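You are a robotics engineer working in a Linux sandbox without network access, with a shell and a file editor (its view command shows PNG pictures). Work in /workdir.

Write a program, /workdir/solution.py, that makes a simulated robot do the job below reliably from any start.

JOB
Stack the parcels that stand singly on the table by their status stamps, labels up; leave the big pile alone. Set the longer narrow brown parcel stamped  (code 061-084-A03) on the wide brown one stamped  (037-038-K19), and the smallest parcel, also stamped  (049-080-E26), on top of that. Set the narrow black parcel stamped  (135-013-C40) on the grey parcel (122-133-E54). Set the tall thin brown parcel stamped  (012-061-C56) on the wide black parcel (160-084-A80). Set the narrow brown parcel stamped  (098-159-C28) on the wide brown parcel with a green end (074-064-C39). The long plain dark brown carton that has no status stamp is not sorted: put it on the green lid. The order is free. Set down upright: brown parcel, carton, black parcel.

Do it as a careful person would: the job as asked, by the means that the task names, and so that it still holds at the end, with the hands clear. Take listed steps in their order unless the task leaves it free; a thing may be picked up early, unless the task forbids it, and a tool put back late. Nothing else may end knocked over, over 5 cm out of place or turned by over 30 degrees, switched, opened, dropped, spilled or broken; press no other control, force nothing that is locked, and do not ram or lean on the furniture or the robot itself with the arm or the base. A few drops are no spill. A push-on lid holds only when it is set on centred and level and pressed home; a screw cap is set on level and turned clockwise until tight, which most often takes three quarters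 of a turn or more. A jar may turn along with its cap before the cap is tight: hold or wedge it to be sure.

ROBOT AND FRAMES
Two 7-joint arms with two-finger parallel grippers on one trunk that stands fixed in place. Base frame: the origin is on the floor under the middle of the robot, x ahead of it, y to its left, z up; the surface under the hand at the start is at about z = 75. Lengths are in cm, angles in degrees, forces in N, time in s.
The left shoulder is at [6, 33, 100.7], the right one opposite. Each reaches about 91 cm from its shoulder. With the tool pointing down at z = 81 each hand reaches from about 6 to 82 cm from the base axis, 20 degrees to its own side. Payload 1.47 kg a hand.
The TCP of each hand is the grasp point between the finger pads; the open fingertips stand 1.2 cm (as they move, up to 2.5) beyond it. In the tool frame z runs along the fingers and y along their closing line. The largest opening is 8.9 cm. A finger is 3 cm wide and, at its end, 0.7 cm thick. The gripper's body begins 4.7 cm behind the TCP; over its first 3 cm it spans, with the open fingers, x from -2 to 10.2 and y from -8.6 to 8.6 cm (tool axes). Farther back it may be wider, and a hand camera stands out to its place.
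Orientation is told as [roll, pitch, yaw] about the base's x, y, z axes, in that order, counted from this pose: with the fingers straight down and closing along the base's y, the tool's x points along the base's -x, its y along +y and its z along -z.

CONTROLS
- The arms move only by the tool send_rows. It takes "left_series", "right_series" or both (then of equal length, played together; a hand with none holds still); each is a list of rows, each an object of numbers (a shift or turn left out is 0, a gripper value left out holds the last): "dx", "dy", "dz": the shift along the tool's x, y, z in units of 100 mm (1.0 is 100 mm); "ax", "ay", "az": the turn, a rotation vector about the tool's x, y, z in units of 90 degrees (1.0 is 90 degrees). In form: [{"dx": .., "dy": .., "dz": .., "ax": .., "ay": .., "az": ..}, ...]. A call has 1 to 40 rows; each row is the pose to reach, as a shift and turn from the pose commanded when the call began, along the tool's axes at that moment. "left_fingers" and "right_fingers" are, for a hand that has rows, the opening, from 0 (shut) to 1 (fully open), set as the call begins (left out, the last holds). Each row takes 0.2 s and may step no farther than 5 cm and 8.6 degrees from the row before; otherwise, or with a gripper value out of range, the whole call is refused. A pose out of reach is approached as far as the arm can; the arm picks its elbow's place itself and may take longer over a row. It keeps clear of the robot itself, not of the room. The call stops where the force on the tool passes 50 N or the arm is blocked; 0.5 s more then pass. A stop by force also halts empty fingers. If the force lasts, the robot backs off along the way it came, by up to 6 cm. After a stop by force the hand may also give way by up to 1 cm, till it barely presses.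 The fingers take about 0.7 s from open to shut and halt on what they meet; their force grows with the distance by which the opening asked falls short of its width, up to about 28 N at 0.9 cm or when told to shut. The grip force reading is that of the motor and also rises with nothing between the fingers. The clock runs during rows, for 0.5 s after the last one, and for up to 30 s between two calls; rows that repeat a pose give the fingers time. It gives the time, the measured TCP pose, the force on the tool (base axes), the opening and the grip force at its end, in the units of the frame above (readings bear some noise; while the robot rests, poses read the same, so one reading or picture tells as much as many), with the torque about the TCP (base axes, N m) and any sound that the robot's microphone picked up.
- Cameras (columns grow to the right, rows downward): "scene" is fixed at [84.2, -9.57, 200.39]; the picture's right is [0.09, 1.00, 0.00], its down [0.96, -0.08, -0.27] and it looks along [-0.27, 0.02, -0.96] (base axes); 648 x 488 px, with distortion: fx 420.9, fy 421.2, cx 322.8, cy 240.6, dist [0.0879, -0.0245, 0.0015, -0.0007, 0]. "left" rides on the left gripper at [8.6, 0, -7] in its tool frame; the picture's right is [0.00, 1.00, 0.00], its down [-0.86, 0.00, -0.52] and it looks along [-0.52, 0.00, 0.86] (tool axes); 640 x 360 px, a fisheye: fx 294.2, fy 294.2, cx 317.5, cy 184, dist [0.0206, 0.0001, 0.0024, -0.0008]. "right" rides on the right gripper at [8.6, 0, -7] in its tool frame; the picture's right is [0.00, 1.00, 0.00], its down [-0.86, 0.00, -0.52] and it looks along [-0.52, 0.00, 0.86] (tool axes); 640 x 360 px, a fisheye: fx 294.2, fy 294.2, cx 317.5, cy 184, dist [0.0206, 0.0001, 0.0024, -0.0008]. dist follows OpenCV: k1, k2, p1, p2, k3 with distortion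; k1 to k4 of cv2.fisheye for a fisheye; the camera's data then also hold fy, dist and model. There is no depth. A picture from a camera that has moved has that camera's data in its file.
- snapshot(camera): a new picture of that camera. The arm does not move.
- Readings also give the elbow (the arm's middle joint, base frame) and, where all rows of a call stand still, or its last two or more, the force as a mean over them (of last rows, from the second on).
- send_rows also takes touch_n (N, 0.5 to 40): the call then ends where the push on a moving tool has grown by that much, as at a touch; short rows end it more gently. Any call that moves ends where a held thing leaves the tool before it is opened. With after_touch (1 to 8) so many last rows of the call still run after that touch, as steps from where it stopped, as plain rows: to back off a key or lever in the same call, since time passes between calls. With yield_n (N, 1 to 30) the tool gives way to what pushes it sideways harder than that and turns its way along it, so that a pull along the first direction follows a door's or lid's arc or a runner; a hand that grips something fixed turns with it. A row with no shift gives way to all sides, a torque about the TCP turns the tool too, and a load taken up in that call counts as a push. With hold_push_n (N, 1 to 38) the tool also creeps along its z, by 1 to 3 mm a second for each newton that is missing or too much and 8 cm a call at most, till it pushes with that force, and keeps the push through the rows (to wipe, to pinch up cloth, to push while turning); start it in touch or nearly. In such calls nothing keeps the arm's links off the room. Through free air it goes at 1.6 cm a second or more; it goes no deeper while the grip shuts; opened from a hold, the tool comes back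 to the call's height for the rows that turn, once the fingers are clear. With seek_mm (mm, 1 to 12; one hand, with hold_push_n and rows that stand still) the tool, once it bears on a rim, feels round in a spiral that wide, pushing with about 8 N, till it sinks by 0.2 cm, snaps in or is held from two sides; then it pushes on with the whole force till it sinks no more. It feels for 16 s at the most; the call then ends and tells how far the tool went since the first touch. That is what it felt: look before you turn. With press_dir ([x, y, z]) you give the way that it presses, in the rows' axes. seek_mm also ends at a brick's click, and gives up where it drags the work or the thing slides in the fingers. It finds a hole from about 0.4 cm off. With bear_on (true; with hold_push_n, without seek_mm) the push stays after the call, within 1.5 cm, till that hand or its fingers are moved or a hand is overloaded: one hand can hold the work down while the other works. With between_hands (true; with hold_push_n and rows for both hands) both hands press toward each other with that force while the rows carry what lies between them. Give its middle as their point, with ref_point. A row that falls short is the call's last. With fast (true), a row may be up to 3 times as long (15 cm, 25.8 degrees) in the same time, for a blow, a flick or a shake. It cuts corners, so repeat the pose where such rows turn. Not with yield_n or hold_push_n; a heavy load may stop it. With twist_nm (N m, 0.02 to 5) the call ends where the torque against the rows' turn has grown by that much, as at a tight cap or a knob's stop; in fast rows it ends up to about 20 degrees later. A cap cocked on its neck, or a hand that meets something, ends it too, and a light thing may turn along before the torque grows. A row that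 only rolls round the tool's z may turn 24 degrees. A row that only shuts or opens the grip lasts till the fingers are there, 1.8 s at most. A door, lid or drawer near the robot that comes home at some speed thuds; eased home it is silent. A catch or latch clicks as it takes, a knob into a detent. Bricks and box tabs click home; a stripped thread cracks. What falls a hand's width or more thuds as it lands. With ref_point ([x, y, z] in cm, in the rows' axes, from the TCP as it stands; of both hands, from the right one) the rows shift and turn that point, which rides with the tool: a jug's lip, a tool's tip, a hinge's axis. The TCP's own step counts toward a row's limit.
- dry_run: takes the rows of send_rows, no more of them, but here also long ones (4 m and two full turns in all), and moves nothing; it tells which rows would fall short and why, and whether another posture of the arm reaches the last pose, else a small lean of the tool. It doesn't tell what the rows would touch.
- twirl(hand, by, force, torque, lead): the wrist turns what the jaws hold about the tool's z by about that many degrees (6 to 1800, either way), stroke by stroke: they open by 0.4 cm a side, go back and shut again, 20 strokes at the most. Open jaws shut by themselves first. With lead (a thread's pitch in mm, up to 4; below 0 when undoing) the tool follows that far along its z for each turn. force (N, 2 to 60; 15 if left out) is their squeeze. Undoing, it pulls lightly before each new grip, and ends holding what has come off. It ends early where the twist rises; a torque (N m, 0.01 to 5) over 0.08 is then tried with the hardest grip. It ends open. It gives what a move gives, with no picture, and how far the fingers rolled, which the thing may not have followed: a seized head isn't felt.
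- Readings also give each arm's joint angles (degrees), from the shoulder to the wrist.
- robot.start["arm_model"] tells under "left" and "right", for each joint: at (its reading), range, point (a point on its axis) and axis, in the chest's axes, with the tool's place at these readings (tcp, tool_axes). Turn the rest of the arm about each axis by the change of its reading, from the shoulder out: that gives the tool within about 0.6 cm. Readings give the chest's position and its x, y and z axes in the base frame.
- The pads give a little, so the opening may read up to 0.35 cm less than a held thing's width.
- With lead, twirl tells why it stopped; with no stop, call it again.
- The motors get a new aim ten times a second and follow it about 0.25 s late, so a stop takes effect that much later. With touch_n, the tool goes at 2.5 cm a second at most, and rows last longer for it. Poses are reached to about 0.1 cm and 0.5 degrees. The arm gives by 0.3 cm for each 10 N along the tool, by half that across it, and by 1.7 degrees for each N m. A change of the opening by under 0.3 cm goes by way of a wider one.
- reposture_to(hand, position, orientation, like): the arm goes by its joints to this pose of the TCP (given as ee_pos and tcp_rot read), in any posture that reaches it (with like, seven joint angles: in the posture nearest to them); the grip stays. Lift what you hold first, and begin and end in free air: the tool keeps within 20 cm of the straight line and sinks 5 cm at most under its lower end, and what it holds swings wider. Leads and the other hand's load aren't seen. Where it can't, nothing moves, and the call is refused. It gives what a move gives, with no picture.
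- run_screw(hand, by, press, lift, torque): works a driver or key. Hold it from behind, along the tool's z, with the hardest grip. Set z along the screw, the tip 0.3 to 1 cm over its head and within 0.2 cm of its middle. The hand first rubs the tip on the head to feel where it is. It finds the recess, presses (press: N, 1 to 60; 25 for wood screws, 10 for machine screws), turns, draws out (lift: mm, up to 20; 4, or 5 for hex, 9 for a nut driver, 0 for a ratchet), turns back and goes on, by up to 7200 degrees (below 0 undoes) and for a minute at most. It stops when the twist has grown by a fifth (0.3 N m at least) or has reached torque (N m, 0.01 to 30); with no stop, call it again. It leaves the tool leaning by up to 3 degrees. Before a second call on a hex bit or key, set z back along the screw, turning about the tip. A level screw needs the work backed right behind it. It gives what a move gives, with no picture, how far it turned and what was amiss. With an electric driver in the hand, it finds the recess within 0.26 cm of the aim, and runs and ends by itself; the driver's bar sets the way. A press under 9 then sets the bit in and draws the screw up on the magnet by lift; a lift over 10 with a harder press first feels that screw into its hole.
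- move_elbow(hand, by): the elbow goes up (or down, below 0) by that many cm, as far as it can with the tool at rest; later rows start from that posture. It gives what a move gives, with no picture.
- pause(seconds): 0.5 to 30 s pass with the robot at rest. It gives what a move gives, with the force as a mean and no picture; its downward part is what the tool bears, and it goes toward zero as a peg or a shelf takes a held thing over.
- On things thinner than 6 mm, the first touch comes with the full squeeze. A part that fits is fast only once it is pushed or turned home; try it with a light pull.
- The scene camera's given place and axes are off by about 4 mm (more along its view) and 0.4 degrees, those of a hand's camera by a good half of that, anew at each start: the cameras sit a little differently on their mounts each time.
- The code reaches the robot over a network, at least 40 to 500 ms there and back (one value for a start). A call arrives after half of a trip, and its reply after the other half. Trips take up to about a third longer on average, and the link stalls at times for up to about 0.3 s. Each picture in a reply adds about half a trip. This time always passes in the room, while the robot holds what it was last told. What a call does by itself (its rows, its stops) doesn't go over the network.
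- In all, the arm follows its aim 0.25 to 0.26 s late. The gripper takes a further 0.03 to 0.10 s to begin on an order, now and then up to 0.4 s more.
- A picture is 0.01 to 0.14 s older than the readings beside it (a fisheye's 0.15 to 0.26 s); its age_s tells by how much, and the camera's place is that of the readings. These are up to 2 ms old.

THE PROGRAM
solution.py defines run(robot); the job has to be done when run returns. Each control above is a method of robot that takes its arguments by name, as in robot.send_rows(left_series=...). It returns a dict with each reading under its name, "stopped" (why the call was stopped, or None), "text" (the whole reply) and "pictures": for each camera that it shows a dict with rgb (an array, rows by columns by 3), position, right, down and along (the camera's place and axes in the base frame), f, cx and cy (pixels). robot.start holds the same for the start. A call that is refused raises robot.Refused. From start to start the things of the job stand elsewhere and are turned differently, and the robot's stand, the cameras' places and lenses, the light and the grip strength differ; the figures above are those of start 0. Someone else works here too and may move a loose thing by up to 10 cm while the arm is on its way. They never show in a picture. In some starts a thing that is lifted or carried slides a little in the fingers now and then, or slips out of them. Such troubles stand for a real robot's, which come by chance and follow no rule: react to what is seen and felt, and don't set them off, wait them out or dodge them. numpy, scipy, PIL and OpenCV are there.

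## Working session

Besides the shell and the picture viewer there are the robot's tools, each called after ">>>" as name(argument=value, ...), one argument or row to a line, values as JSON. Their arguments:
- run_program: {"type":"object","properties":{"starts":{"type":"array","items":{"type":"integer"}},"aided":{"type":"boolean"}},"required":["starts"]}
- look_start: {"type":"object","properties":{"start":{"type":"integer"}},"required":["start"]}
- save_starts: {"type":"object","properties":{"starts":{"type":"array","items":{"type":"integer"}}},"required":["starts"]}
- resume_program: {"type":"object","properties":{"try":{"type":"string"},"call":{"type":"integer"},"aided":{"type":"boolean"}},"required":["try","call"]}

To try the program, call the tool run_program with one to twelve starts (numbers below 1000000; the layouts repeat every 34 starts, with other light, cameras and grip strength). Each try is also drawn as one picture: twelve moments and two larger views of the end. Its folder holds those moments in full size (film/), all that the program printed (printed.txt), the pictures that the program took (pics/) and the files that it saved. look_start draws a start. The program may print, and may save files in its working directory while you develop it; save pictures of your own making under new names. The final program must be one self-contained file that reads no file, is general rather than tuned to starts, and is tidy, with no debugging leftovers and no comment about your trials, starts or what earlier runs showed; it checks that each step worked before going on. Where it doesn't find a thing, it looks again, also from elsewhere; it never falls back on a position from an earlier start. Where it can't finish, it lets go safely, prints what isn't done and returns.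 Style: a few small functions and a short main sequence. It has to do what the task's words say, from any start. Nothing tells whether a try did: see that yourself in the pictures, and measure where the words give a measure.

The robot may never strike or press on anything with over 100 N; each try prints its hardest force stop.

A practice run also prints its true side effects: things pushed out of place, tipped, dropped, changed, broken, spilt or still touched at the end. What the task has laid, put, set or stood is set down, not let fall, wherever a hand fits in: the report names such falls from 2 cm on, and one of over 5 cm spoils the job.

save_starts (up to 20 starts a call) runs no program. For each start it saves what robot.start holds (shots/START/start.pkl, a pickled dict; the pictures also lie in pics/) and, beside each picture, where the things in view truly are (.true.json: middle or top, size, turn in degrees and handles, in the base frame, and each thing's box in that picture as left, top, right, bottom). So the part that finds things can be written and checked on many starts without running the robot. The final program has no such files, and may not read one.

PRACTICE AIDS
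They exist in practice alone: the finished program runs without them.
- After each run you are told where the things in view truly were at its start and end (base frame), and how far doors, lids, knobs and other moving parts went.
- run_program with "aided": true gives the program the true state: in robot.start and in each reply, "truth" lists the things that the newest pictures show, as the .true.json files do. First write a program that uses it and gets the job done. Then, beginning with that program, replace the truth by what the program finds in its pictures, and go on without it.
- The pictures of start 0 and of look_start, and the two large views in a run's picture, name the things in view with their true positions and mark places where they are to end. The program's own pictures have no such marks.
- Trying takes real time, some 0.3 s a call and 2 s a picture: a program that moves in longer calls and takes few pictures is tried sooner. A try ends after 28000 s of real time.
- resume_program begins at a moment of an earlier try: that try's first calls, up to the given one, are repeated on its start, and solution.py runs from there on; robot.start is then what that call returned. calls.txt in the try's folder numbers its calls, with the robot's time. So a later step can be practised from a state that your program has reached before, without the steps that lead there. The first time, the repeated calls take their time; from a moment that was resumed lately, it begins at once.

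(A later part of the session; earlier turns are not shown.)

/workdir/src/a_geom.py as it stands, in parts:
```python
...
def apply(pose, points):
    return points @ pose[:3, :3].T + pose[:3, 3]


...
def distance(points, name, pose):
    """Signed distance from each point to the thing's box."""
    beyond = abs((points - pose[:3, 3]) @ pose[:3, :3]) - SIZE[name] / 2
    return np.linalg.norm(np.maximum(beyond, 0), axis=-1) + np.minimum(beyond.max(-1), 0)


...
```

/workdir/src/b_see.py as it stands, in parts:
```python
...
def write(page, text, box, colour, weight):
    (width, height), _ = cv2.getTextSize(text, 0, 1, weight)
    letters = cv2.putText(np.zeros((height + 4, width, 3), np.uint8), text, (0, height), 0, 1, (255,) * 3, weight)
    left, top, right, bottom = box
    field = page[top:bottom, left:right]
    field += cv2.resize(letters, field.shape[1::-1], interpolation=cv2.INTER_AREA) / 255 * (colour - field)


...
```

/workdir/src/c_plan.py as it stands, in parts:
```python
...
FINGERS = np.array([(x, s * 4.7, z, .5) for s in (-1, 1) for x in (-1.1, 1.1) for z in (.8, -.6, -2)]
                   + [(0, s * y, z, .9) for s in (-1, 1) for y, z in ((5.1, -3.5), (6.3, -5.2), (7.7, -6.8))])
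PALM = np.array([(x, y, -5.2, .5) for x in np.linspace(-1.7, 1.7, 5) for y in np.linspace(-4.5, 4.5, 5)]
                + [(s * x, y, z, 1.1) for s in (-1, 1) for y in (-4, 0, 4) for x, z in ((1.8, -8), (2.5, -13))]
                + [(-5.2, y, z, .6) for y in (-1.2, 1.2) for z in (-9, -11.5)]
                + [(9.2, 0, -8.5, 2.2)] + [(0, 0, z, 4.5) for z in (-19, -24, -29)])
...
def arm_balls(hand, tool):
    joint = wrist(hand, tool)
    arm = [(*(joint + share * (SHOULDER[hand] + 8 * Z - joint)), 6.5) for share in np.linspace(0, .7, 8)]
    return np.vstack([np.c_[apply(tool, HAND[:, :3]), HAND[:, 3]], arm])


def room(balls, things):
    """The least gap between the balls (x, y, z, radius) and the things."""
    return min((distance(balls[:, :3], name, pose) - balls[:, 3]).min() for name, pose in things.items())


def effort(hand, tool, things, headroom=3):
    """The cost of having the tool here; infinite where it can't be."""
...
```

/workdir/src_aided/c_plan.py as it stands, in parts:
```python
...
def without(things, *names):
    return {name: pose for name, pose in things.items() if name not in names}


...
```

```bash
cd /workdir; cat src/c_plan.py src/d_move.py src/e_job.py
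```

```text
SHOULDER = {'left': np.array([6, 33, 100.7]), 'right': np.array([6, -33, 100.7])}
WRIST_BACK, WRIST_ASIDE = 24.7, 7.6
NEAREST, FARTHEST = 18.0, 63.9
CAMERA_AHEAD = np.diag([1., -1, -1])
FINGERS = np.array([(x, s * 4.7, z, .5) for s in (-1, 1) for x in (-1.1, 1.1) for z in (.8, -.6, -2)]
                   + [(0, s * y, z, .9) for s in (-1, 1) for y, z in ((5.1, -3.5), (6.3, -5.2), (7.7, -6.8))])
PALM = np.array([(x, y, -5.2, .5) for x in np.linspace(-1.7, 1.7, 5) for y in np.linspace(-4.5, 4.5, 5)]
                + [(s * x, y, z, 1.1) for s in (-1, 1) for y in (-4, 0, 4) for x, z in ((1.8, -8), (2.5, -13))]
                + [(-5.2, y, z, .6) for y in (-1.2, 1.2) for z in (-9, -11.5)]
                + [(9.2, 0, -8.5, 2.2)] + [(0, 0, z, 4.5) for z in (-19, -24, -29)])
HAND = np.vstack([FINGERS, PALM])
Plan = namedtuple('Plan', 'cost name hand grip goal base')


def wrist(hand, tool):
    back = tool[:3, 3] - WRIST_BACK * tool[:3, 2]
    aside = SHOULDER[hand] - back
    aside -= tool[:3, 2] * (aside @ tool[:3, 2])
    return back + WRIST_ASIDE * aside / np.linalg.norm(aside)


def stretch(hand, tool):
    return np.linalg.norm(wrist(hand, tool) - SHOULDER[hand])


def azimuth(hand, tool):
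    return bearing(tool[:3, 3] - WRIST_BACK * tool[:3, 2] - SHOULDER[hand])


def twist(hand, tool):
    """How far the camera's side of the hand is turned from the direction in which the arm reaches."""
    return wrap(bearing(tool[:3, 1]) + 90 - azimuth(hand, tool))


def arm_balls(hand, tool):
    joint = wrist(hand, tool)
    arm = [(*(joint + share * (SHOULDER[hand] + 8 * Z - joint)), 6.5) for share in np.linspace(0, .7, 8)]
    return np.vstack([np.c_[apply(tool, HAND[:, :3]), HAND[:, 3]], arm])


def room(balls, things):
    """The least gap between the balls (x, y, z, radius) and the things."""
    return min((distance(balls[:, :3], name, pose) - balls[:, 3]).min() for name, pose in things.items())


def effort(hand, tool, things, headroom=3):
    """The cost of having the tool here; infinite where it can't be."""
    spans = [stretch(hand, raised(tool, by)) for by in (0, headroom)]
    turned = abs(twist(hand, tool))
    if min(spans) < NEAREST or max(spans) > FARTHEST or turned > 165:
        return np.inf
    gap = room(arm_balls(hand, tool), things)
    if gap < .2:
        return np.inf
    return (3 * max(0, 2.5 - gap) ** 2 + (turned / 130) ** 3 + .5 * max(0, max(spans) - 62)
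            + .04 * max(0, 28 - min(spans)) ** 2)


def grips(name):
    """Ways to hold a thing across its width, as (cost, the tool's pose in the thing's frame)."""
    length, _, height = SIZE[name]
    for lean, back in itertools.product((-22, -11, 0, 12, 24, 33, 40, 46, 52), (-4.5, -3, -1.5, 0, 1.5, 3, 4, 5)):
        fitting = []
        for depth in (3.4, 2.8, 2.2, 1.7, 1.3, .9, .6):
            grip = frame([-back, 0, height / 2 - depth], spin(Y, -lean) @ CAMERA_AHEAD)
            gap = (distance(apply(grip, PALM[:, :3]), name, np.eye(4)) - PALM[:, 3]).min()
            if gap > .45 and abs(back) < length / 2 - 1.8 and (not fitting or depth == 1.3):
                fitting.append(((lean / 30) ** 2 + (back / 2.2) ** 2 + (3.4 - depth) ** 2 / 4, grip))
        yield from fitting


def seats(name, hand, things):
    """Poses of a thing on its base, as (cost, pose): best in the middle and in line with it."""
    base = GOES_ON[name]
    middle, yaw = things[base][:3, 3], bearing(things[base][:3, 0])
    outward = bearing(middle - SHOULDER[hand])
    give = 3 if base == 'lid' else 1
    for heading in [yaw, yaw + 180] + [outward + by for by in range(-40, 41, 10)]:
        askew = abs(np.sin(np.radians(heading - yaw)))
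        for nearer in (0, 1, 2):
            x, y, _ = middle - give * nearer * spin(Z, outward) @ X
            seat = upright(name, x, y, heading, top_of(base, things[base]))
            if rests_on(name, seat, base, things[base], .4):
                yield nearer ** 2 + (askew > .01) * .3 + askew * (8 if base in GOES_ON else 2.5) / give, seat


def best_goal(hand, grip, goals, things, headroom):
    """The cheapest of the goals, (cost, pose) in rising order, for a thing that is held so."""
    best, chosen = np.inf, None
    for cost, goal in goals:
        if cost >= best:
            break
        cost += effort(hand, goal @ grip, things, headroom)
        if cost < best:
            best, chosen = cost, goal
    return best, chosen


def outline(name):
    length, width, height = SIZE[name] / 2
    return np.array([(x, y, z) for x in np.linspace(-length, length, 7) for y in (-width, 0, width)
                     for z in (-height, 0, height)])


def free_spots(name, things):
    """New poses on the bare table, among the other things but clear of them."""
    area = cv2.convexHull(np.float32([pose[:2, 3] for pose in things.values()]))
    for x, y in itertools.product(range(30, 85, 5), range(-60, 61, 5)):
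        if cv2.pointPolygonTest(area, (x, y), True) > 0:
            for yaw in range(0, 180, 30):
                spot = upright(name, x, y, yaw)
                points = apply(spot, outline(name))
                new = all(shifted(spot @ end, things[name]) > 3 for end in ENDS)
                if new and room(np.c_[points, np.zeros(len(points))], without(things, name)) > 2.5:
                    yield spot


def plans(name, things):
    """The ways to move a thing, cheapest first: onto its base, or to a spot where it can be taken better."""
    others = without(things, name)
    headroom = 11 if name in GOES_ON.values() else 3
    takes, sets, found = [], [], []
    for hand in SHOULDER:
        goals = cheapest(seats(name, hand, things))
        for cost, grip in grips(name):
            to_set, goal = best_goal(hand, grip, goals, others, headroom)
            sets.append((cost + to_set, hand, grip))
            for end in ENDS:
                to_take = cost + effort(hand, things[name] @ end @ grip, others, 10)
                takes.append((to_take, hand, grip, end))
                if goal is not None:
                    found.append(Plan(to_take + to_set, name, hand, end @ grip, goal @ end, GOES_ON[name]))
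    if min((plan.cost for plan in found), default=np.inf) > 7 and cheapest(sets):
        sets = cheapest(sets)[:5]
        onward = [(min(cost + effort(hand, spot @ end @ grip, others, 10) for cost, hand, grip in sets for end in ENDS), spot)
                  for spot in free_spots(name, things)]
        goals = cheapest((cost + np.linalg.norm((spot - things[name])[:2, 3]) / 40, spot @ end) for cost, spot in onward for end in ENDS)
        for to_take, hand, grip, end in cheapest(takes)[:8]:
            to_set, goal = best_goal(hand, grip, goals, others, 10)
            if goal is not None:
                found.append(Plan(3 + to_take + to_set, name, hand, end @ grip, goal @ end, None))
    return cheapest(found)


DOWN = np.diag([-1., 1, -1])
SIDE = {'left': 1, 'right': -1}
TRAVEL = 112.0
SAG = 5.5
FINGERTIPS = 3.6


def between(start, end, share):
    turn = Rotation.from_matrix(start[:3, :3].T @ end[:3, :3]).as_rotvec()
    return frame(start[:3, 3] + share * (end[:3, 3] - start[:3, 3]),
                 start[:3, :3] @ Rotation.from_rotvec(share * turn).as_matrix())


def as_rows(start, poses):
    steps = [np.linalg.inv(start) @ pose for pose in poses]
    return [dict(zip(('dx', 'dy', 'dz', 'ax', 'ay', 'az'),
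                     map(float, [*step[:3, 3] / 10, *Rotation.from_matrix(step[:3, :3]).as_rotvec(degrees=True) / 90])))
            for step in steps]


def paced(path, step):
    """Poses along a path, at most step cm and twice that in degrees apart, starting and ending gently."""
    marks = np.cumsum([0] + [max(far / step, angle / (2 * step), 1e-6) for far, angle in map(apart, path, path[1:])])
    count = int(np.ceil(marks[-1])) + 2
    speeds = np.minimum(1, np.minimum(np.arange(1, count + 1), np.arange(count, 0, -1)) / 2)
    places = np.interp(np.cumsum(speeds) / speeds.sum() * marks[-1], marks, np.arange(len(path)))
    return [between(path[int(k)], path[min(int(k) + 1, len(path) - 1)], k % 1) for k in places]


class Arms:
    def __init__(self, robot):
        self.robot, self.now, self.parked = robot, robot.start, set()

    def tool(self, hand):
        turn = Rotation.from_euler('xyz', self.now[hand + '_tcp_rot'], degrees=True).as_matrix()
        return frame(self.now[hand + '_ee_pos'], turn @ DOWN)

    def gap(self, hand):
        return self.now[hand + '_finger_gap']

    def follow(self, hand, *path, step=3.5, **options):
        """Moves the tool through the poses; tells whether it came to the end without a stop."""
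        poses = paced([self.tool(hand), *path], step)
        self.parked.discard(hand)
        for part in np.array_split(np.array(poses), (len(poses) + 39) // 40):
            self.now = self.robot.send_rows(**{hand + '_series': as_rows(self.tool(hand), part)}, **options)
            if self.now['stopped'] or shifted(self.tool(hand), part[-1]) > 1:
                return False
        return True

    def reaches(self, hand, path):
        return 'fall short' not in self.robot.dry_run(**{hand + '_series': as_rows(self.tool(hand), path)})['text']

    def holds(self, hand, name):
        return -1.2 < self.gap(hand) - SIZE[name][1] < .7

    def fingers(self, hand, opening):
        self.now = self.robot.send_rows(**{hand + '_series': [{}] * 4, hand + '_fingers': opening})

    def let_go(self, hand):
        if self.gap(hand) < 8.5:
            self.fingers(hand, 1)

    def rise(self, hand):
        """Up to the travelling height, drawing in where the arm is too stretched for that."""
        tool = self.tool(hand)
        if tool[2, 3] < TRAVEL - 1:
            self.follow(hand, *[within_reach(hand, raised(tool, by)) for by in np.linspace(0, TRAVEL - tool[2, 3], 8)[1:]], step=2.5)

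    def reposture(self, hand, tool):
        like = [-SIDE[hand] * azimuth(hand, tool), -15, 0, 110, 0, 80, SIDE[hand] * twist(hand, tool)]
        self.parked.discard(hand)
        try:
            self.now = self.robot.reposture_to(
                hand=hand, position=tool[:3, 3].tolist(), like=[float(angle) for angle in like],
                orientation=Rotation.from_matrix(tool[:3, :3] @ DOWN).as_euler('xyz', degrees=True).tolist())
        except self.robot.Refused:
            return False
        return apart(self.tool(hand), tool)[0] < 1

    def swing(self, hand, tool):
        """Takes the hand to a pose high over the table, elbow up; if need be, by way of a folded arm."""
        self.rise(hand)
        halfway = folded(hand, (azimuth(hand, self.tool(hand)) + azimuth(hand, tool)) / 2)
        return self.reposture(hand, tool) or self.reposture(hand, halfway) and self.reposture(hand, tool)

    def park(self, hand):
        """Out of the way of the other arm and of the scene camera's view."""
        if hand not in self.parked and self.swing(hand, folded(hand, SIDE[hand] * 65)):
            self.parked.add(hand)
        return hand in self.parked

    def hover(self, hand, tool):
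        """Parks the other arm and takes this hand high over a pose."""
        other = 'left' if hand == 'right' else 'right'
        return self.park(other) and self.swing(hand, within_reach(hand, raised(tool, TRAVEL - tool[2, 3])))

    def retrace(self, hand, path):
        """Goes back along a path to its start."""
        come = np.argmin([apart(tool, self.tool(hand))[0] for tool in path])
        return self.follow(hand, *path[max(come - 1, 0)::-1], step=2.5)

    def vault(self, hand, tool):
        """Takes a load to a pose by the joints, high over everything."""
        return self.hover(hand, tool) and self.follow(hand, tool, step=2.5)

    def lower(self, hand, tool):
        """Lowers a load gently until it stands; tells whether it met anything."""
        self.follow(hand, raised(tool, -2.5), step=.2, touch_n=4)
        return bool(self.now['stopped'])


def folded(hand, heading):
    return frame(SHOULDER[hand] + spin(Z, heading) @ [27, 0, 15], spin(Z, heading) @ CAMERA_AHEAD)


def within_reach(hand, tool):
    inward = -spin(Z, azimuth(hand, tool)) @ X
    while stretch(hand, tool) > FARTHEST:
        tool = frame(.2 * inward) @ tool
    return tool


def depth(plan):
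    """How far below the thing's top the grip is."""
    return SIZE[plan.name][2] / 2 - plan.grip[2, 3]


def gaps_beside(name, pose, things):
    """For each other thing, the level distance to this one's outline, whatever their heights."""
    points = apply(pose, outline(name))
    return np.array([distance(np.c_[points[:, :2], np.full(len(points), other[2, 3])], key, other).min() for key, other in things.items()])


def route(plan, start, things, bow, turning):
    """A way for the load, as (cost, tool poses): low, yet clear of all things even if the load sags in the fingers."""
    others, first, last = without(things, plan.name), start @ plan.grip, plan.goal @ plan.grip
    turn = twist(plan.hand, last) - twist(plan.hand, first) + wrap(azimuth(plan.hand, last) - azimuth(plan.hand, first))
    shares, chord = np.linspace(0, 1, 21), (plan.goal - start)[:3, 3] * [1, 1, 0]
    places = start[:3, 3] + np.outer(shares, chord) + np.outer(bow * np.sin(np.pi * shares), np.cross(Z, chord))
    poses = [frame(place, spin(Z, turn * share) @ start[:3, :3]) for place, share in zip(places, np.interp(shares, turning, (0, 1)))]
    gaps = np.array([gaps_beside(plan.name, pose, others) for pose in poses])
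    tops = np.array([top_of(name, pose) for name, pose in others.items()])
    floor = floor_of(plan.name, start)
    leeway = max(SAG, depth(plan) + FINGERTIPS)
    lifts = np.where(gaps < 2.5, tops, TABLE).max(1) + leeway - floor
    lifts[0] = max(lifts[0], leeway)
    for k, pose in enumerate(poses):
        while room(arm_balls(plan.hand, raised(pose, lifts[k]) @ plan.grip), others) < 1:
            lifts[k] += 1
    lifts = (lifts - 4 * np.maximum(0, abs(np.subtract.outer(range(21), range(21))) - 1)).max(1)
    tools = [raised(pose, lift) @ plan.grip for pose, lift in zip(poses, lifts)]
    spans = np.array([stretch(plan.hand, tool) for tool in tools])
    area = cv2.convexHull(np.float32([pose[:2, 3] for pose in things.values()] + [start[:2, 3]]))
    outside = np.array([max(0, -cv2.pointPolygonTest(area, place[:2], True)) for place in places])
    over_edge = ((gaps < 0) & (tops > TABLE + 3)).any(1)
    may_topple = lifts * (SIZE[plan.name][2] / SIZE[plan.name][1]) ** 2 > 47
    risks = lifts / 15 + 3 * (over_edge | may_topple) + outside ** 2 / 8
    rows = [max(far, angle / 2) for far, angle in map(apart, tools, tools[1:])]
    cost = risks[1:] @ rows + 4 * max(0, 26 - spans.min()) + 15 * max(0, spans.max() - FARTHEST)
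    return cost, [within_reach(plan.hand, tool) for tool in tools]


def carry_path(plan, start, things):
    """Tool poses from the lift to over the goal, as far as possible over bare table."""
    ways = itertools.product((0, -.15, .15, -.3, .3, -.5, .5), ((0, 1), (0, .4), (.3, .7), (.6, 1)))
    return cheapest(route(plan, start, things, *way) for way in ways)[0][1]


ATTEMPTS = 8


class Setback(Exception):
    """A step did not go as planned; the hand carries nothing."""


def require(condition, trouble):
    if not condition:
        raise Setback(trouble)


def survey(arms, table):
    """Finds every uncovered thing anew: from above with the arms parked, then from the hands' cameras."""
    for hand in SIDE:
        arms.park(hand)
    seen = table.look('scene', table.uncovered() | table.lost())
    table.forget(*table.uncovered() - seen)
    if table.lost():
        table.look('scene', table.lost())
    for hand, x in itertools.product(('right', 'left'), (35, 65)):
        if table.lost() and arms.hover(hand, frame([x, 25 * SIDE[hand], TRAVEL], spin(Y, -30) @ CAMERA_AHEAD)):
            table.look(hand, table.lost())


def next_plan(table, tried):
    """A plan for the first thing that is free to be moved, shunning grips that were tried before."""
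    for name, base in GOES_ON.items():
        free = name in table.uncovered() and (base in table.uncovered() or table.stacked(name, base, 1.15))
        if free and table.done(base) and not table.done(name) and len(tried[name]) < ATTEMPTS:
            start = table.things[name]
            options = cheapest((plan.cost + 2 * sum(shifted(start @ plan.grip, tool) < 2 for tool in tried[name]), plan)
                               for plan in plans(name, table.things))
            if options:
                tried[name].append(start @ options[0][1].grip)
                return options[0][1]


def take(arms, table, plan):
    """Comes down on the thing, looking twice on the way, and grips it."""
    hand, name = plan.hand, plan.name
    tool = planned = table.things[name] @ plan.grip
    require(arms.hover(hand, tool), 'the hand did not get over it')
    for height in (11, depth(plan) + FINGERTIPS):
        require(arms.follow(hand, raised(tool, height)), 'the hand was stopped over it')
        require(table.look(hand, [name]), 'it is not where it was')
        tool = table.things[name] @ plan.grip
        require(shifted(tool, planned) < 3.5 and effort(hand, tool, without(table.things, name)) < np.inf, 'it has been moved')
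    arms.follow(hand, raised(tool, height), tool, step=.5, touch_n=6)
    require(apart(arms.tool(hand), tool)[0] < 1.2, 'the fingers met something')
    arms.fingers(hand, 0)
    require(arms.holds(hand, name), 'the fingers did not shut on it')


def deliver(arms, table, plan, path):
    """Lifts the load, looks once more at its base on the way, and stands it there; tells whether it did."""
    hand, halt = plan.hand, max(1, sum(apart(tool, path[-1])[0] > 20 for tool in path))
    near = arms.follow(hand, path[0], step=2) and arms.follow(hand, *path[:halt], step=2.5)
    if arms.now['stopped'] or not table.unchanged({plan.base} & set(table.things)):
        return False
    over = near and arms.follow(hand, *path[halt:], step=2.5)
    if not over and not arms.now['stopped']:  # the joints have run out
        over = arms.retrace(hand, path) and arms.vault(hand, path[-1])
    return over and arms.lower(hand, plan.goal @ plan.grip)


def put_back(arms, hand, path, origin):
    """Stands the load where it came from or, failing that, on what is under it."""
    if not (arms.retrace(hand, path) or arms.vault(hand, path[0])):
        origin = raised(arms.tool(hand), (origin - arms.tool(hand))[2, 3])
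    arms.lower(hand, origin)


def carry(arms, table, plan):
    """Takes the gripped thing to its goal; if that fails, back to where it was."""
    hand, name, origin = plan.hand, plan.name, arms.tool(plan.hand)
    require(table.unchanged(table.uncovered() - {name}), 'something else has been moved')
    path = carry_path(plan, table.things[name], table.things)
    require(arms.reaches(hand, path + [plan.goal @ plan.grip]), 'the way is out of reach')
    delivered = deliver(arms, table, plan, path)
    require(arms.holds(hand, name), 'it slipped')
    if not delivered:
        put_back(arms, hand, path, origin)
        raise Setback('it had to be put back')
    table.things[name] = plan.goal


def run(robot):
    arms, table, tried = Arms(robot), Table(robot), {name: [] for name in GOES_ON}
    for hand in SIDE:
        arms.park(hand)
    table.look('scene', SIZE)
    table.align([robot.start['pictures'][hand] for hand in SIDE])
    survey(arms, table)
    while plan := next_plan(table, tried):
        try:
            take(arms, table, plan)
            carry(arms, table, plan)
        except Setback as trouble:
            print(f'{plan.name}: {trouble}')
            table.forget(plan.name)
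        arms.let_go(plan.hand)
        survey(arms, table)
    for name, base in GOES_ON.items():
        print(f'{name} on {base}:', 'done' if table.done(name) else 'NOT DONE')
```

```bash
cd /workdir; cat dev/deep.py; cat dev/plantest.py; cat dev/wrap.py; cat dev/build.sh; cat dev/brief.sh
```

```text
import sys,re,glob,collections
exec(''.join(open('src/'+f).read() for f in('a_geom.py','c_plan.py')))
out=collections.defaultdict(list)
for d in sorted(glob.glob('runs/*/log.txt')):
    if d<'runs/008': continue
    plan=None
    for l in open(d).read().split('\n'):
        if l.startswith('PLAN'): plan=l
        if l.startswith('fingers') and plan and 'lean' in plan:
            n=plan.split()[1]; m=re.search(r'lean (\S+) \[([^\]]*)\]',plan); lean=float(m.group(1)); g=np.array(m.group(2).split(),float)
            gap=float(re.search(r'gap (\S+)',l).group(1)); plan=None
            if gap>8.5 or gap<5: continue
            res=[]
            for sx in {abs(g[0]),-abs(g[0])}:
                grip=frame([sx,0,g[2]],spin(Y,-lean)@CAMERA_AHEAD)
                if (distance(apply(grip,PALM[:,:3]),n,np.eye(4))-PALM[:,3]).min()<.4: continue
                pts=np.array([(x,0,z) for x in np.linspace(-1.5,1.5,7) for z in np.arange(-7,0,.05)])
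                res.append(-pts[distance(apply(grip,pts),n,np.eye(4))<0,2].min())
            if res: out[round(max(res),1)].append((round(gap-SIZE[n][1],1),n,lean))
for k in sorted(out):
    v=[x[0] for x in out[k]]; print(k,len(v),'median',np.median(v),'max',max(v),sorted(set((x[1],int(x[2])) for x in out[k] if x[0]>.25)))
import sys,time; sys.path.insert(0,'/workdir/dev')
import common
exec(open('src/a_geom.py').read()+open('src/c_plan.py').read())
def world(s):
    return {n:upright(n,*t['centre'][:2],t['yaw']+(90 if n=='lid' else 0)) for n,t in common.truth(s).items()}
def desc(n,p,w):
    lean=np.degrees(np.arcsin(p.grip[2,0])); o={k:v for k,v in w.items() if k!=n}
    b=w[GOES_ON[n]]
    return '%s %s c%.1f %s lean%.0f back%.1f d%.1f tw%.0f>%.0f room%.1f/%.1f st%.0f/%.1f off%.1f ask%.0f'%(n,p.base,p.cost,p.hand[0],lean,-p.grip[0,3]*np.sign(p.grip[0,0]),SIZE[n][2]/2-p.grip[2,3],twist(p.hand,w[n]@p.grip),twist(p.hand,p.goal@p.grip),room(arm_balls(p.hand,w[n]@p.grip),o),room(arm_balls(p.hand,p.goal@p.grip),o),stretch(p.hand,w[n]@p.grip),stretch(p.hand,p.goal@p.grip),np.linalg.norm((p.goal-b)[:2,3]),wrap(bearing(p.goal[:3,0])-bearing(b[:3,0]),180))
if __name__=='__main__':
  for s in range(20):
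    w=world(s); t=time.time(); print('--',s)
    for n in GOES_ON:
      for k in range(3):
        P=plans(n,w)
        if not P: print('   ',n,'NONE'); b=GOES_ON[n]; w[n]=upright(n,*w[b][:2,3],0,top_of(b,w[b])); break
        p=P[0]
        if p.cost>5 or k: print('   ',desc(n,p,w))
        w[n]=p.goal
        if p.base: break
  print(time.time()-t)


# ---- development logging (not part of the final program) ----
import json as _json, time as _time, traceback as _tb
LOG, SHOTS, TRUE, STATE = [], [], {}, {}
def note(*a): LOG.append(' '.join(map(str, a)))
def _true(truth):
    out = {}
    for t in truth or []:
        for name, size in SIZE.items():
            if np.allclose(sorted(size[:2]) + [size[2]], sorted(t['size'][:2]) + [t['size'][2]], atol=.06):
                out[name] = (frame(t['centre'], spin(Z, t['yaw'] + 90 * (name == 'lid'))), t['tilt'])
    return out
class _Robot:
    def __init__(s, r): s.r = r
    def __getattr__(s, k): return getattr(s.r, k)
    def snapshot(s, camera):
        reply = s.r.snapshot(camera=camera); SHOTS.append(reply.get('truth')); TRUE.clear(); TRUE.update(_true(reply.get('truth'))); return reply
    def reposture_to(s, **k):
        try: return s.r.reposture_to(**k)
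        except s.r.Refused as e: note('REFUSED FAIL', e, np.round(k['position']), np.round(k['like'])); raise
    def dry_run(s, **k):
        reply = s.r.dry_run(**k)
        if 'every row' not in reply['text']: note('DRY', reply['text'])
        return reply
def _log(tag, arms, hand, want):
    r = arms.now
    note('%s t%.0f %s' % (tag, r['time'], hand[0]), r[hand + '_ee_pos'], 'err %.2f %.1f' % apart(arms.tool(hand), want), 'F', r[hand + '_wrist_force'],
         'gap', r[hand + '_finger_gap'], 'q', np.round(r[hand + '_joint angles']).astype(int).tolist(), r['stopped'] or '', [l for l in r['text'].split('\n') if 'sound' in l or 'hear' in l])
_follow, _swing, _fingers, _look, _sightings, _next, _run = Arms.follow, Arms.swing, Arms.fingers, Table.look, sightings, next_plan, run
def _f(s, hand, *path, **k):
    ok = _follow(s, hand, *path, **k); _log('follow', s, hand, path[-1]); return ok
def _s(s, hand, tool):
    ok = _swing(s, hand, tool); _log('swing' if ok else 'SWINGFAIL', s, hand, tool); return ok
def _g(s, hand, o):
    _fingers(s, hand, o); _log('fingers', s, hand, s.tool(hand))
def sightings(picture, name, things):
    out = list(_sightings(picture, name, things)); STATE[name] = out; return out
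def _l(s, camera, names):
    names = sorted(names); before = dict(s.things); t0 = _time.process_time(); seen = _look(s, camera, names); out = []
    for n in names:
        if n not in seen:
            out.append(n + ':--'); continue
        p = s.things[n]; txt = '%s:%.0f' % (n, 100 * [l for l, q in STATE[n] if q is p][0])
        if n in before and shifted(p, before[n]) > 1.5: txt += '(MOVED %.1f)' % shifted(p, before[n])
        if n in TRUE:
            q, tilt = TRUE[n]; e = min(shifted(p, q @ end) for end in (ENDS if n not in TOPS else ENDS[:1]))
            txt += '/%.1f' % e + '!ERR' * bool(e > 1.3) + ('(TILT %d)' % tilt) * (tilt > 1)
        out.append(txt)
    note('  look', camera, '%.1fs' % (_time.process_time() - t0), *out)
    return seen
def next_plan(table, tried):
    plan = _next(table, tried)
    if plan: note('PLAN', plan.name, plan.base, plan.hand, 'cost %.1f lean %.0f' % (plan.cost, np.degrees(np.arcsin(plan.grip[2, 0]))), np.round(plan.grip[:3, 3], 1), 'from', np.round(table.things[plan.name][:3, 3], 1), 'to', np.round(plan.goal[:3, 3], 1))
    return plan
Arms.follow, Arms.swing, Arms.fingers, Table.look = _f, _s, _g, _l
import builtins as _b
def print(*a):
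    note('PRINT', *a)
    if not str(a[-1]) == 'done': _b.print(*a)
def run(robot):
    SHOTS.append(robot.start.get('truth'))
    try: _run(_Robot(robot))
    except Exception: note(_tb.format_exc()); raise
    finally:
        open('log.txt', 'w').write('\n'.join(LOG)); _json.dump(SHOTS, open('truths.json', 'w'))
cd /workdir; cat src/a_geom.py src/b_see.py src/b_table.py src/c_plan.py src/d_move.py src/e_job.py > solution.py
if [ "$1" = dev ]; then cat dev/wrap.py >> solution.py; fi
python -c "import solution" && wc -l solution.py; rm -rf __pycache__
# noteworthy lines of a run's log
for d in "$@"; do echo "== $d"; bash /workdir/dev/show.sh $d/log.txt | sed -e 's/ F \[[^]]*\]//' -e 's/ q \[[^]]*\]//' -e 's/the commanded pose is now the measured one//' | grep -E 'PRINT.*: [^d]|ERR|MOVED|TILT|DRY|FAIL|stopped|heard|Trace|Error' | sed -E 's/ [A-Za-z0-9]+:[0-9]+(\/[0-9.]+)?( |$)/ /g; s/ [A-Za-z0-9]+:[0-9]+(\/[0-9.]+)?( |$)/ /g' | cut -c1-200; done
```

```bash
cd /workdir; export OMP_NUM_THREADS=1; python dev/plantest.py > /tmp/before.txt 2>&1
python - <<'E'
import re
p='src/c_plan.py'; s=open(p).read()
s=s.replace("HAND = np.vstack([FINGERS, PALM])\n","HAND = np.vstack([FINGERS, PALM])\nKNUCKLES = np.array([(x, 0, -3.75) for x in (-1.5, 0, 1.5)])\n")
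old="""            gap = (distance(apply(grip, PALM[:, :3]), name, np.eye(4)) - PALM[:, 3]).min()
            if gap > .45 and abs(back) < length / 2 - 1.8 and (not fitting or depth == 1.3):
"""
new="""            gap = (distance(apply(grip, PALM[:, :3]), name, np.eye(4)) - PALM[:, 3]).min()
            by_pads = distance(apply(grip, KNUCKLES), name, np.eye(4)).min() > 0
            if gap > .45 and by_pads and abs(back) < length / 2 - 1.8 and (not fitting or depth == 1.3):
"""
assert old in s
s=s.replace(old,new); open(p,'w').write(s)
p='src/e_job.py'; s=open(p).read()
old="effort(hand, tool, without(table.things, name)) < np.inf"
assert old in s
s=s.replace(old,"room(arm_balls(hand, tool), without(table.things, name)) > 0"); open(p,'w').write(s)
p='src/d_move.py'; s=open(p).read()
s=s.replace("SIZE[name][1] < .7","SIZE[name][1] < 1"); open(p,'w').write(s)
E
python dev/plantest.py > /tmp/after.txt 2>&1; diff /tmp/before.txt /tmp/after.txt; cat /tmp/after.txt
```

```text
3c3
<     C40 None c5.7 l lean12 back3.0 d3.4 tw75>33 room2.8/2.6 st50/52.9 off22.2 ask-77
---
>     C40 None c5.7 l lean12 back3.0 d2.8 tw75>33 room2.8/2.7 st50/52.9 off22.2 ask-77
47c47
<     carton None c6.4 r lean-11 back0.0 d3.4 tw16>11 room4.4/6.5 st25/54.2 off34.0 ask30
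---
>     carton None c6.5 r lean-11 back0.0 d2.8 tw16>11 room4.5/6.6 st25/54.3 off34.0 ask30
54c54
<     E26 None c7.5 r lean12 back-0.0 d3.4 tw-66>-30 room3.0/3.5 st57/48.9 off35.0 ask12
---
>     E26 None c7.6 r lean12 back-0.0 d2.8 tw-66>-30 room3.0/3.8 st57/48.9 off35.0 ask12
65c65
<     A03 None c8.0 r lean12 back1.5 d3.4 tw87>8 room2.6/6.4 st41/44.7 off30.1 ask38
---
>     A03 None c8.1 r lean12 back1.5 d2.8 tw87>8 room3.0/6.6 st42/44.7 off30.1 ask38
68c68
< 3.0778255462646484
---
> 3.9032022953033447
-- 0
    A03 K19 c5.1 r lean33 back-1.5 d2.2 tw-18>23 room2.3/3.5 st29/61.9 off1.0 ask-17
    C40 None c5.7 l lean12 back3.0 d2.8 tw75>33 room2.8/2.7 st50/52.9 off22.2 ask-77
    C40 E54 c0.1 r lean0 back-0.0 d3.4 tw-43>62 room5.9/4.3 st28/40.9 off0.0 ask0
-- 1
    carton lid c8.3 r lean46 back1.5 d1.3 tw147>0 room2.4/4.4 st41/63.9 off3.0 ask-57
-- 2
    A03 None c12.6 l lean0 back-0.0 d1.3 tw47>18 room1.2/4.1 st55/50.7 off33.6 ask79
    A03 K19 c3.0 r lean33 back-0.0 d2.2 tw-77>36 room3.0/3.5 st33/60.8 off0.0 ask-14
-- 3
    carton lid c5.4 r lean40 back1.5 d1.7 tw-127>0 room5.5/4.0 st25/62.4 off0.0 ask76
-- 4
    A03 K19 c6.5 r lean-22 back-3.0 d1.3 tw-15>146 room1.9/4.5 st51/60.5 off0.0 ask0
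-- 5
    A03 None c10.6 r lean0 back-1.5 d1.3 tw-26>-39 room1.8/2.6 st60/38.6 off55.0 ask0
    A03 K19 c3.9 l lean40 back1.5 d1.7 tw30>-21 room4.4/4.0 st51/62.4 off0.0 ask-0
    E26 None c8.8 r lean0 back1.5 d3.4 tw-75>-43 room3.0/3.1 st57/31.3 off58.6 ask0
    E26 A03 c3.9 l lean40 back1.5 d1.7 tw34>-21 room2.8/4.6 st49/63.2 off0.0 ask0
    carton None c8.1 r lean0 back-0.0 d3.4 tw-12>63 room15.8/9.4 st27/31.6 off49.2 ask-24
    carton lid c4.8 r lean33 back1.5 d2.2 tw85>0 room18.0/3.5 st27/62.7 off3.0 ask-76
-- 6
    carton None c8.8 r lean-11 back-1.5 d1.3 tw1>7 room2.1/5.5 st39/46.7 off42.0 ask-54
    carton lid c2.7 r lean33 back0.0 d2.2 tw11>12 room3.3/3.5 st28/62.0 off0.0 ask-74
-- 7
-- 8
    A03 K19 c6.2 l lean24 back3.0 d1.3 tw56>-12 room2.0/4.5 st54/61.1 off0.0 ask17
    E26 A03 c5.1 r lean40 back-0.0 d1.7 tw-77>-71 room2.2/4.5 st48/63.2 off1.0 ask0
-- 9
    A03 None c9.6 r lean-11 back-1.5 d1.3 tw-7>-58 room2.5/3.1 st51/59.8 off25.9 ask-49
    A03 K19 c4.4 r lean40 back1.5 d1.7 tw-78>-25 room5.2/4.0 st51/61.9 off0.0 ask7
    carton lid c11.1 r lean40 back3.0 d1.7 tw131>0 room13.6/4.0 st41/63.9 off6.0 ask-35
-- 10
    A03 K19 c9.4 l lean24 back1.5 d1.3 tw59>12 room1.5/4.5 st45/61.2 off1.0 ask-48
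    carton lid c5.4 r lean24 back4.0 d2.8 tw104>18 room2.0/3.0 st30/59.3 off0.0 ask0
-- 11
    A03 None c13.7 r lean0 back0.0 d1.3 tw-24>49 room2.0/5.4 st55/57.9 off25.9 ask-30
    A03 K19 c8.5 r lean46 back1.5 d1.3 tw64>0 room2.5/4.4 st47/62.7 off1.0 ask-69
    E26 None c7.9 l lean0 back0.0 d3.4 tw-40>34 room5.2/2.8 st34/33.6 off49.2 ask-21
    E26 A03 c4.8 r lean46 back3.0 d2.2 tw-73>0 room5.5/4.1 st38/61.6 off0.0 ask0
    carton lid c7.1 r lean33 back1.5 d2.2 tw40>0 room2.1/3.5 st22/63.7 off3.0 ask84
-- 12
-- 13
    A03 None c10.9 r lean0 back-0.0 d3.4 tw51>12 room2.8/7.5 st48/49.4 off34.9 ask19
    A03 K19 c7.8 l lean52 back1.5 d0.9 tw88>0 room2.8/4.7 st61/63.2 off0.0 ask-30
    E26 None c9.7 r lean0 back0.0 d3.4 tw74>9 room4.0/2.5 st55/55.8 off28.1 ask49
    E26 A03 c5.6 l lean52 back3.0 d2.2 tw84>0 room2.5/4.1 st60/61.8 off0.0 ask0
    carton None c6.5 r lean-11 back0.0 d2.8 tw16>11 room4.5/6.6 st25/54.3 off34.0 ask30
    carton lid c2.0 r lean33 back1.5 d2.2 tw16>-0 room4.8/3.5 st36/61.6 off0.0 ask0
-- 14
    carton None c8.4 r lean-22 back0.0 d2.8 tw10>2 room16.3/4.7 st25/51.5 off36.4 ask-50
    carton lid c3.7 r lean33 back0.0 d2.2 tw3>12 room3.7/3.5 st29/62.6 off3.0 ask-39
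-- 15
    A03 K19 c8.0 l lean46 back-1.5 d1.3 tw101>0 room2.5/4.4 st57/62.7 off1.0 ask37
    E26 None c7.6 r lean12 back-0.0 d2.8 tw-66>-30 room3.0/3.8 st57/48.9 off35.0 ask12
    E26 A03 c3.2 l lean40 back1.5 d1.7 tw46>0 room2.5/4.6 st46/61.9 off0.0 ask-0
-- 16
    A03 K19 c5.5 l lean33 back1.5 d2.2 tw-33>0 room2.4/3.5 st42/61.7 off0.0 ask-81
-- 17
    carton lid c5.4 r lean33 back0.0 d2.2 tw157>-12 room8.0/3.5 st28/61.7 off3.0 ask66
-- 18
    A03 None c8.9 r lean0 back0.0 d3.4 tw-54>7 room3.8/3.0 st52/51.2 off26.8 ask-44
    A03 K19 c5.8 r lean40 back1.5 d1.7 tw10>13 room2.7/4.0 st36/62.5 off0.0 ask-40
    carton lid c5.0 r lean40 back1.5 d1.7 tw-105>19 room9.2/4.0 st26/62.6 off3.0 ask-0
-- 19
    A03 None c8.1 r lean12 back1.5 d2.8 tw87>8 room3.0/6.6 st42/44.7 off30.1 ask38
    A03 K19 c3.8 l lean40 back1.5 d1.7 tw83>14 room3.7/4.0 st57/61.8 off0.0 ask-0
    carton lid c6.0 r lean40 back1.5 d1.7 tw136>25 room11.9/4.0 st23/61.9 off0.0 ask-53
3.9032022953033447
```

```bash
cd /workdir; export OMP_NUM_THREADS=1; sed -i 's/KNUCKLES = np.array(\[(x, 0, -3.75) for x in (-1.5, 0, 1.5)\])/KNUCKLES = np.array([(x, 0, -3.8) for x in np.linspace(-1.5, 1.5, 7)])/' src/c_plan.py; grep KNUCK src/c_plan.py; python dev/plantest.py > /tmp/after.txt 2>&1; diff /tmp/before.txt /tmp/after.txt; python dev/deep.py | tail -12
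```

```text
KNUCKLES = np.array([(x, 0, -3.8) for x in np.linspace(-1.5, 1.5, 7)])
            by_pads = distance(apply(grip, KNUCKLES), name, np.eye(4)).min() > 0
38,39c38,39
<     E26 None c7.9 l lean0 back0.0 d3.4 tw-40>34 room5.2/2.8 st34/33.6 off49.2 ask-21
<     E26 A03 c4.8 r lean46 back3.0 d2.2 tw-73>0 room5.5/4.1 st38/61.6 off0.0 ask0
---
>     E26 None c8.0 l lean0 back0.0 d3.4 tw-40>34 room5.2/2.8 st34/33.6 off49.2 ask-21
>     E26 A03 c4.9 r lean46 back1.5 d1.3 tw-71>0 room4.5/5.0 st38/63.2 off0.0 ask0
45,46c45,46
<     E26 None c9.7 r lean0 back0.0 d3.4 tw74>9 room4.0/2.5 st55/55.8 off28.1 ask49
<     E26 A03 c5.6 l lean52 back3.0 d2.2 tw84>0 room2.5/4.1 st60/61.8 off0.0 ask0
---
>     E26 None c10.0 r lean0 back0.0 d3.4 tw74>9 room4.0/2.5 st55/55.8 off28.1 ask49
>     E26 A03 c6.0 l lean52 back3.0 d1.7 tw84>0 room2.9/4.6 st60/61.9 off0.0 ask0
68c68
< 3.0778255462646484
---
> 4.135110139846802
2.5 3 median 0.0 max -0.0 []
2.6 5 median 0.0 max 0.1 []
3.0 2 median 0.0 max 0.0 []
3.3 47 median 0.0 max 0.1 []
3.4 114 median 0.0 max 0.1 []
3.5 57 median 0.0 max 0.1 []
3.6 57 median 0.0 max 0.1 []
3.7 143 median 0.0 max 0.4 [('C28', -11)]
3.8 42 median 0.1 max 0.3 [('C40', 12), ('C56', 12), ('E26', 12)]
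3.9 4 median 0.6499999999999999 max 1.0 [('E26', 46)]
4.0 3 median 0.2 max 0.2 []
4.1 12 median 0.0 max 0.8 [('E26', 52)]
```

```bash
cd /workdir; bash dev/build.sh dev
```

```text
935 solution.py
```

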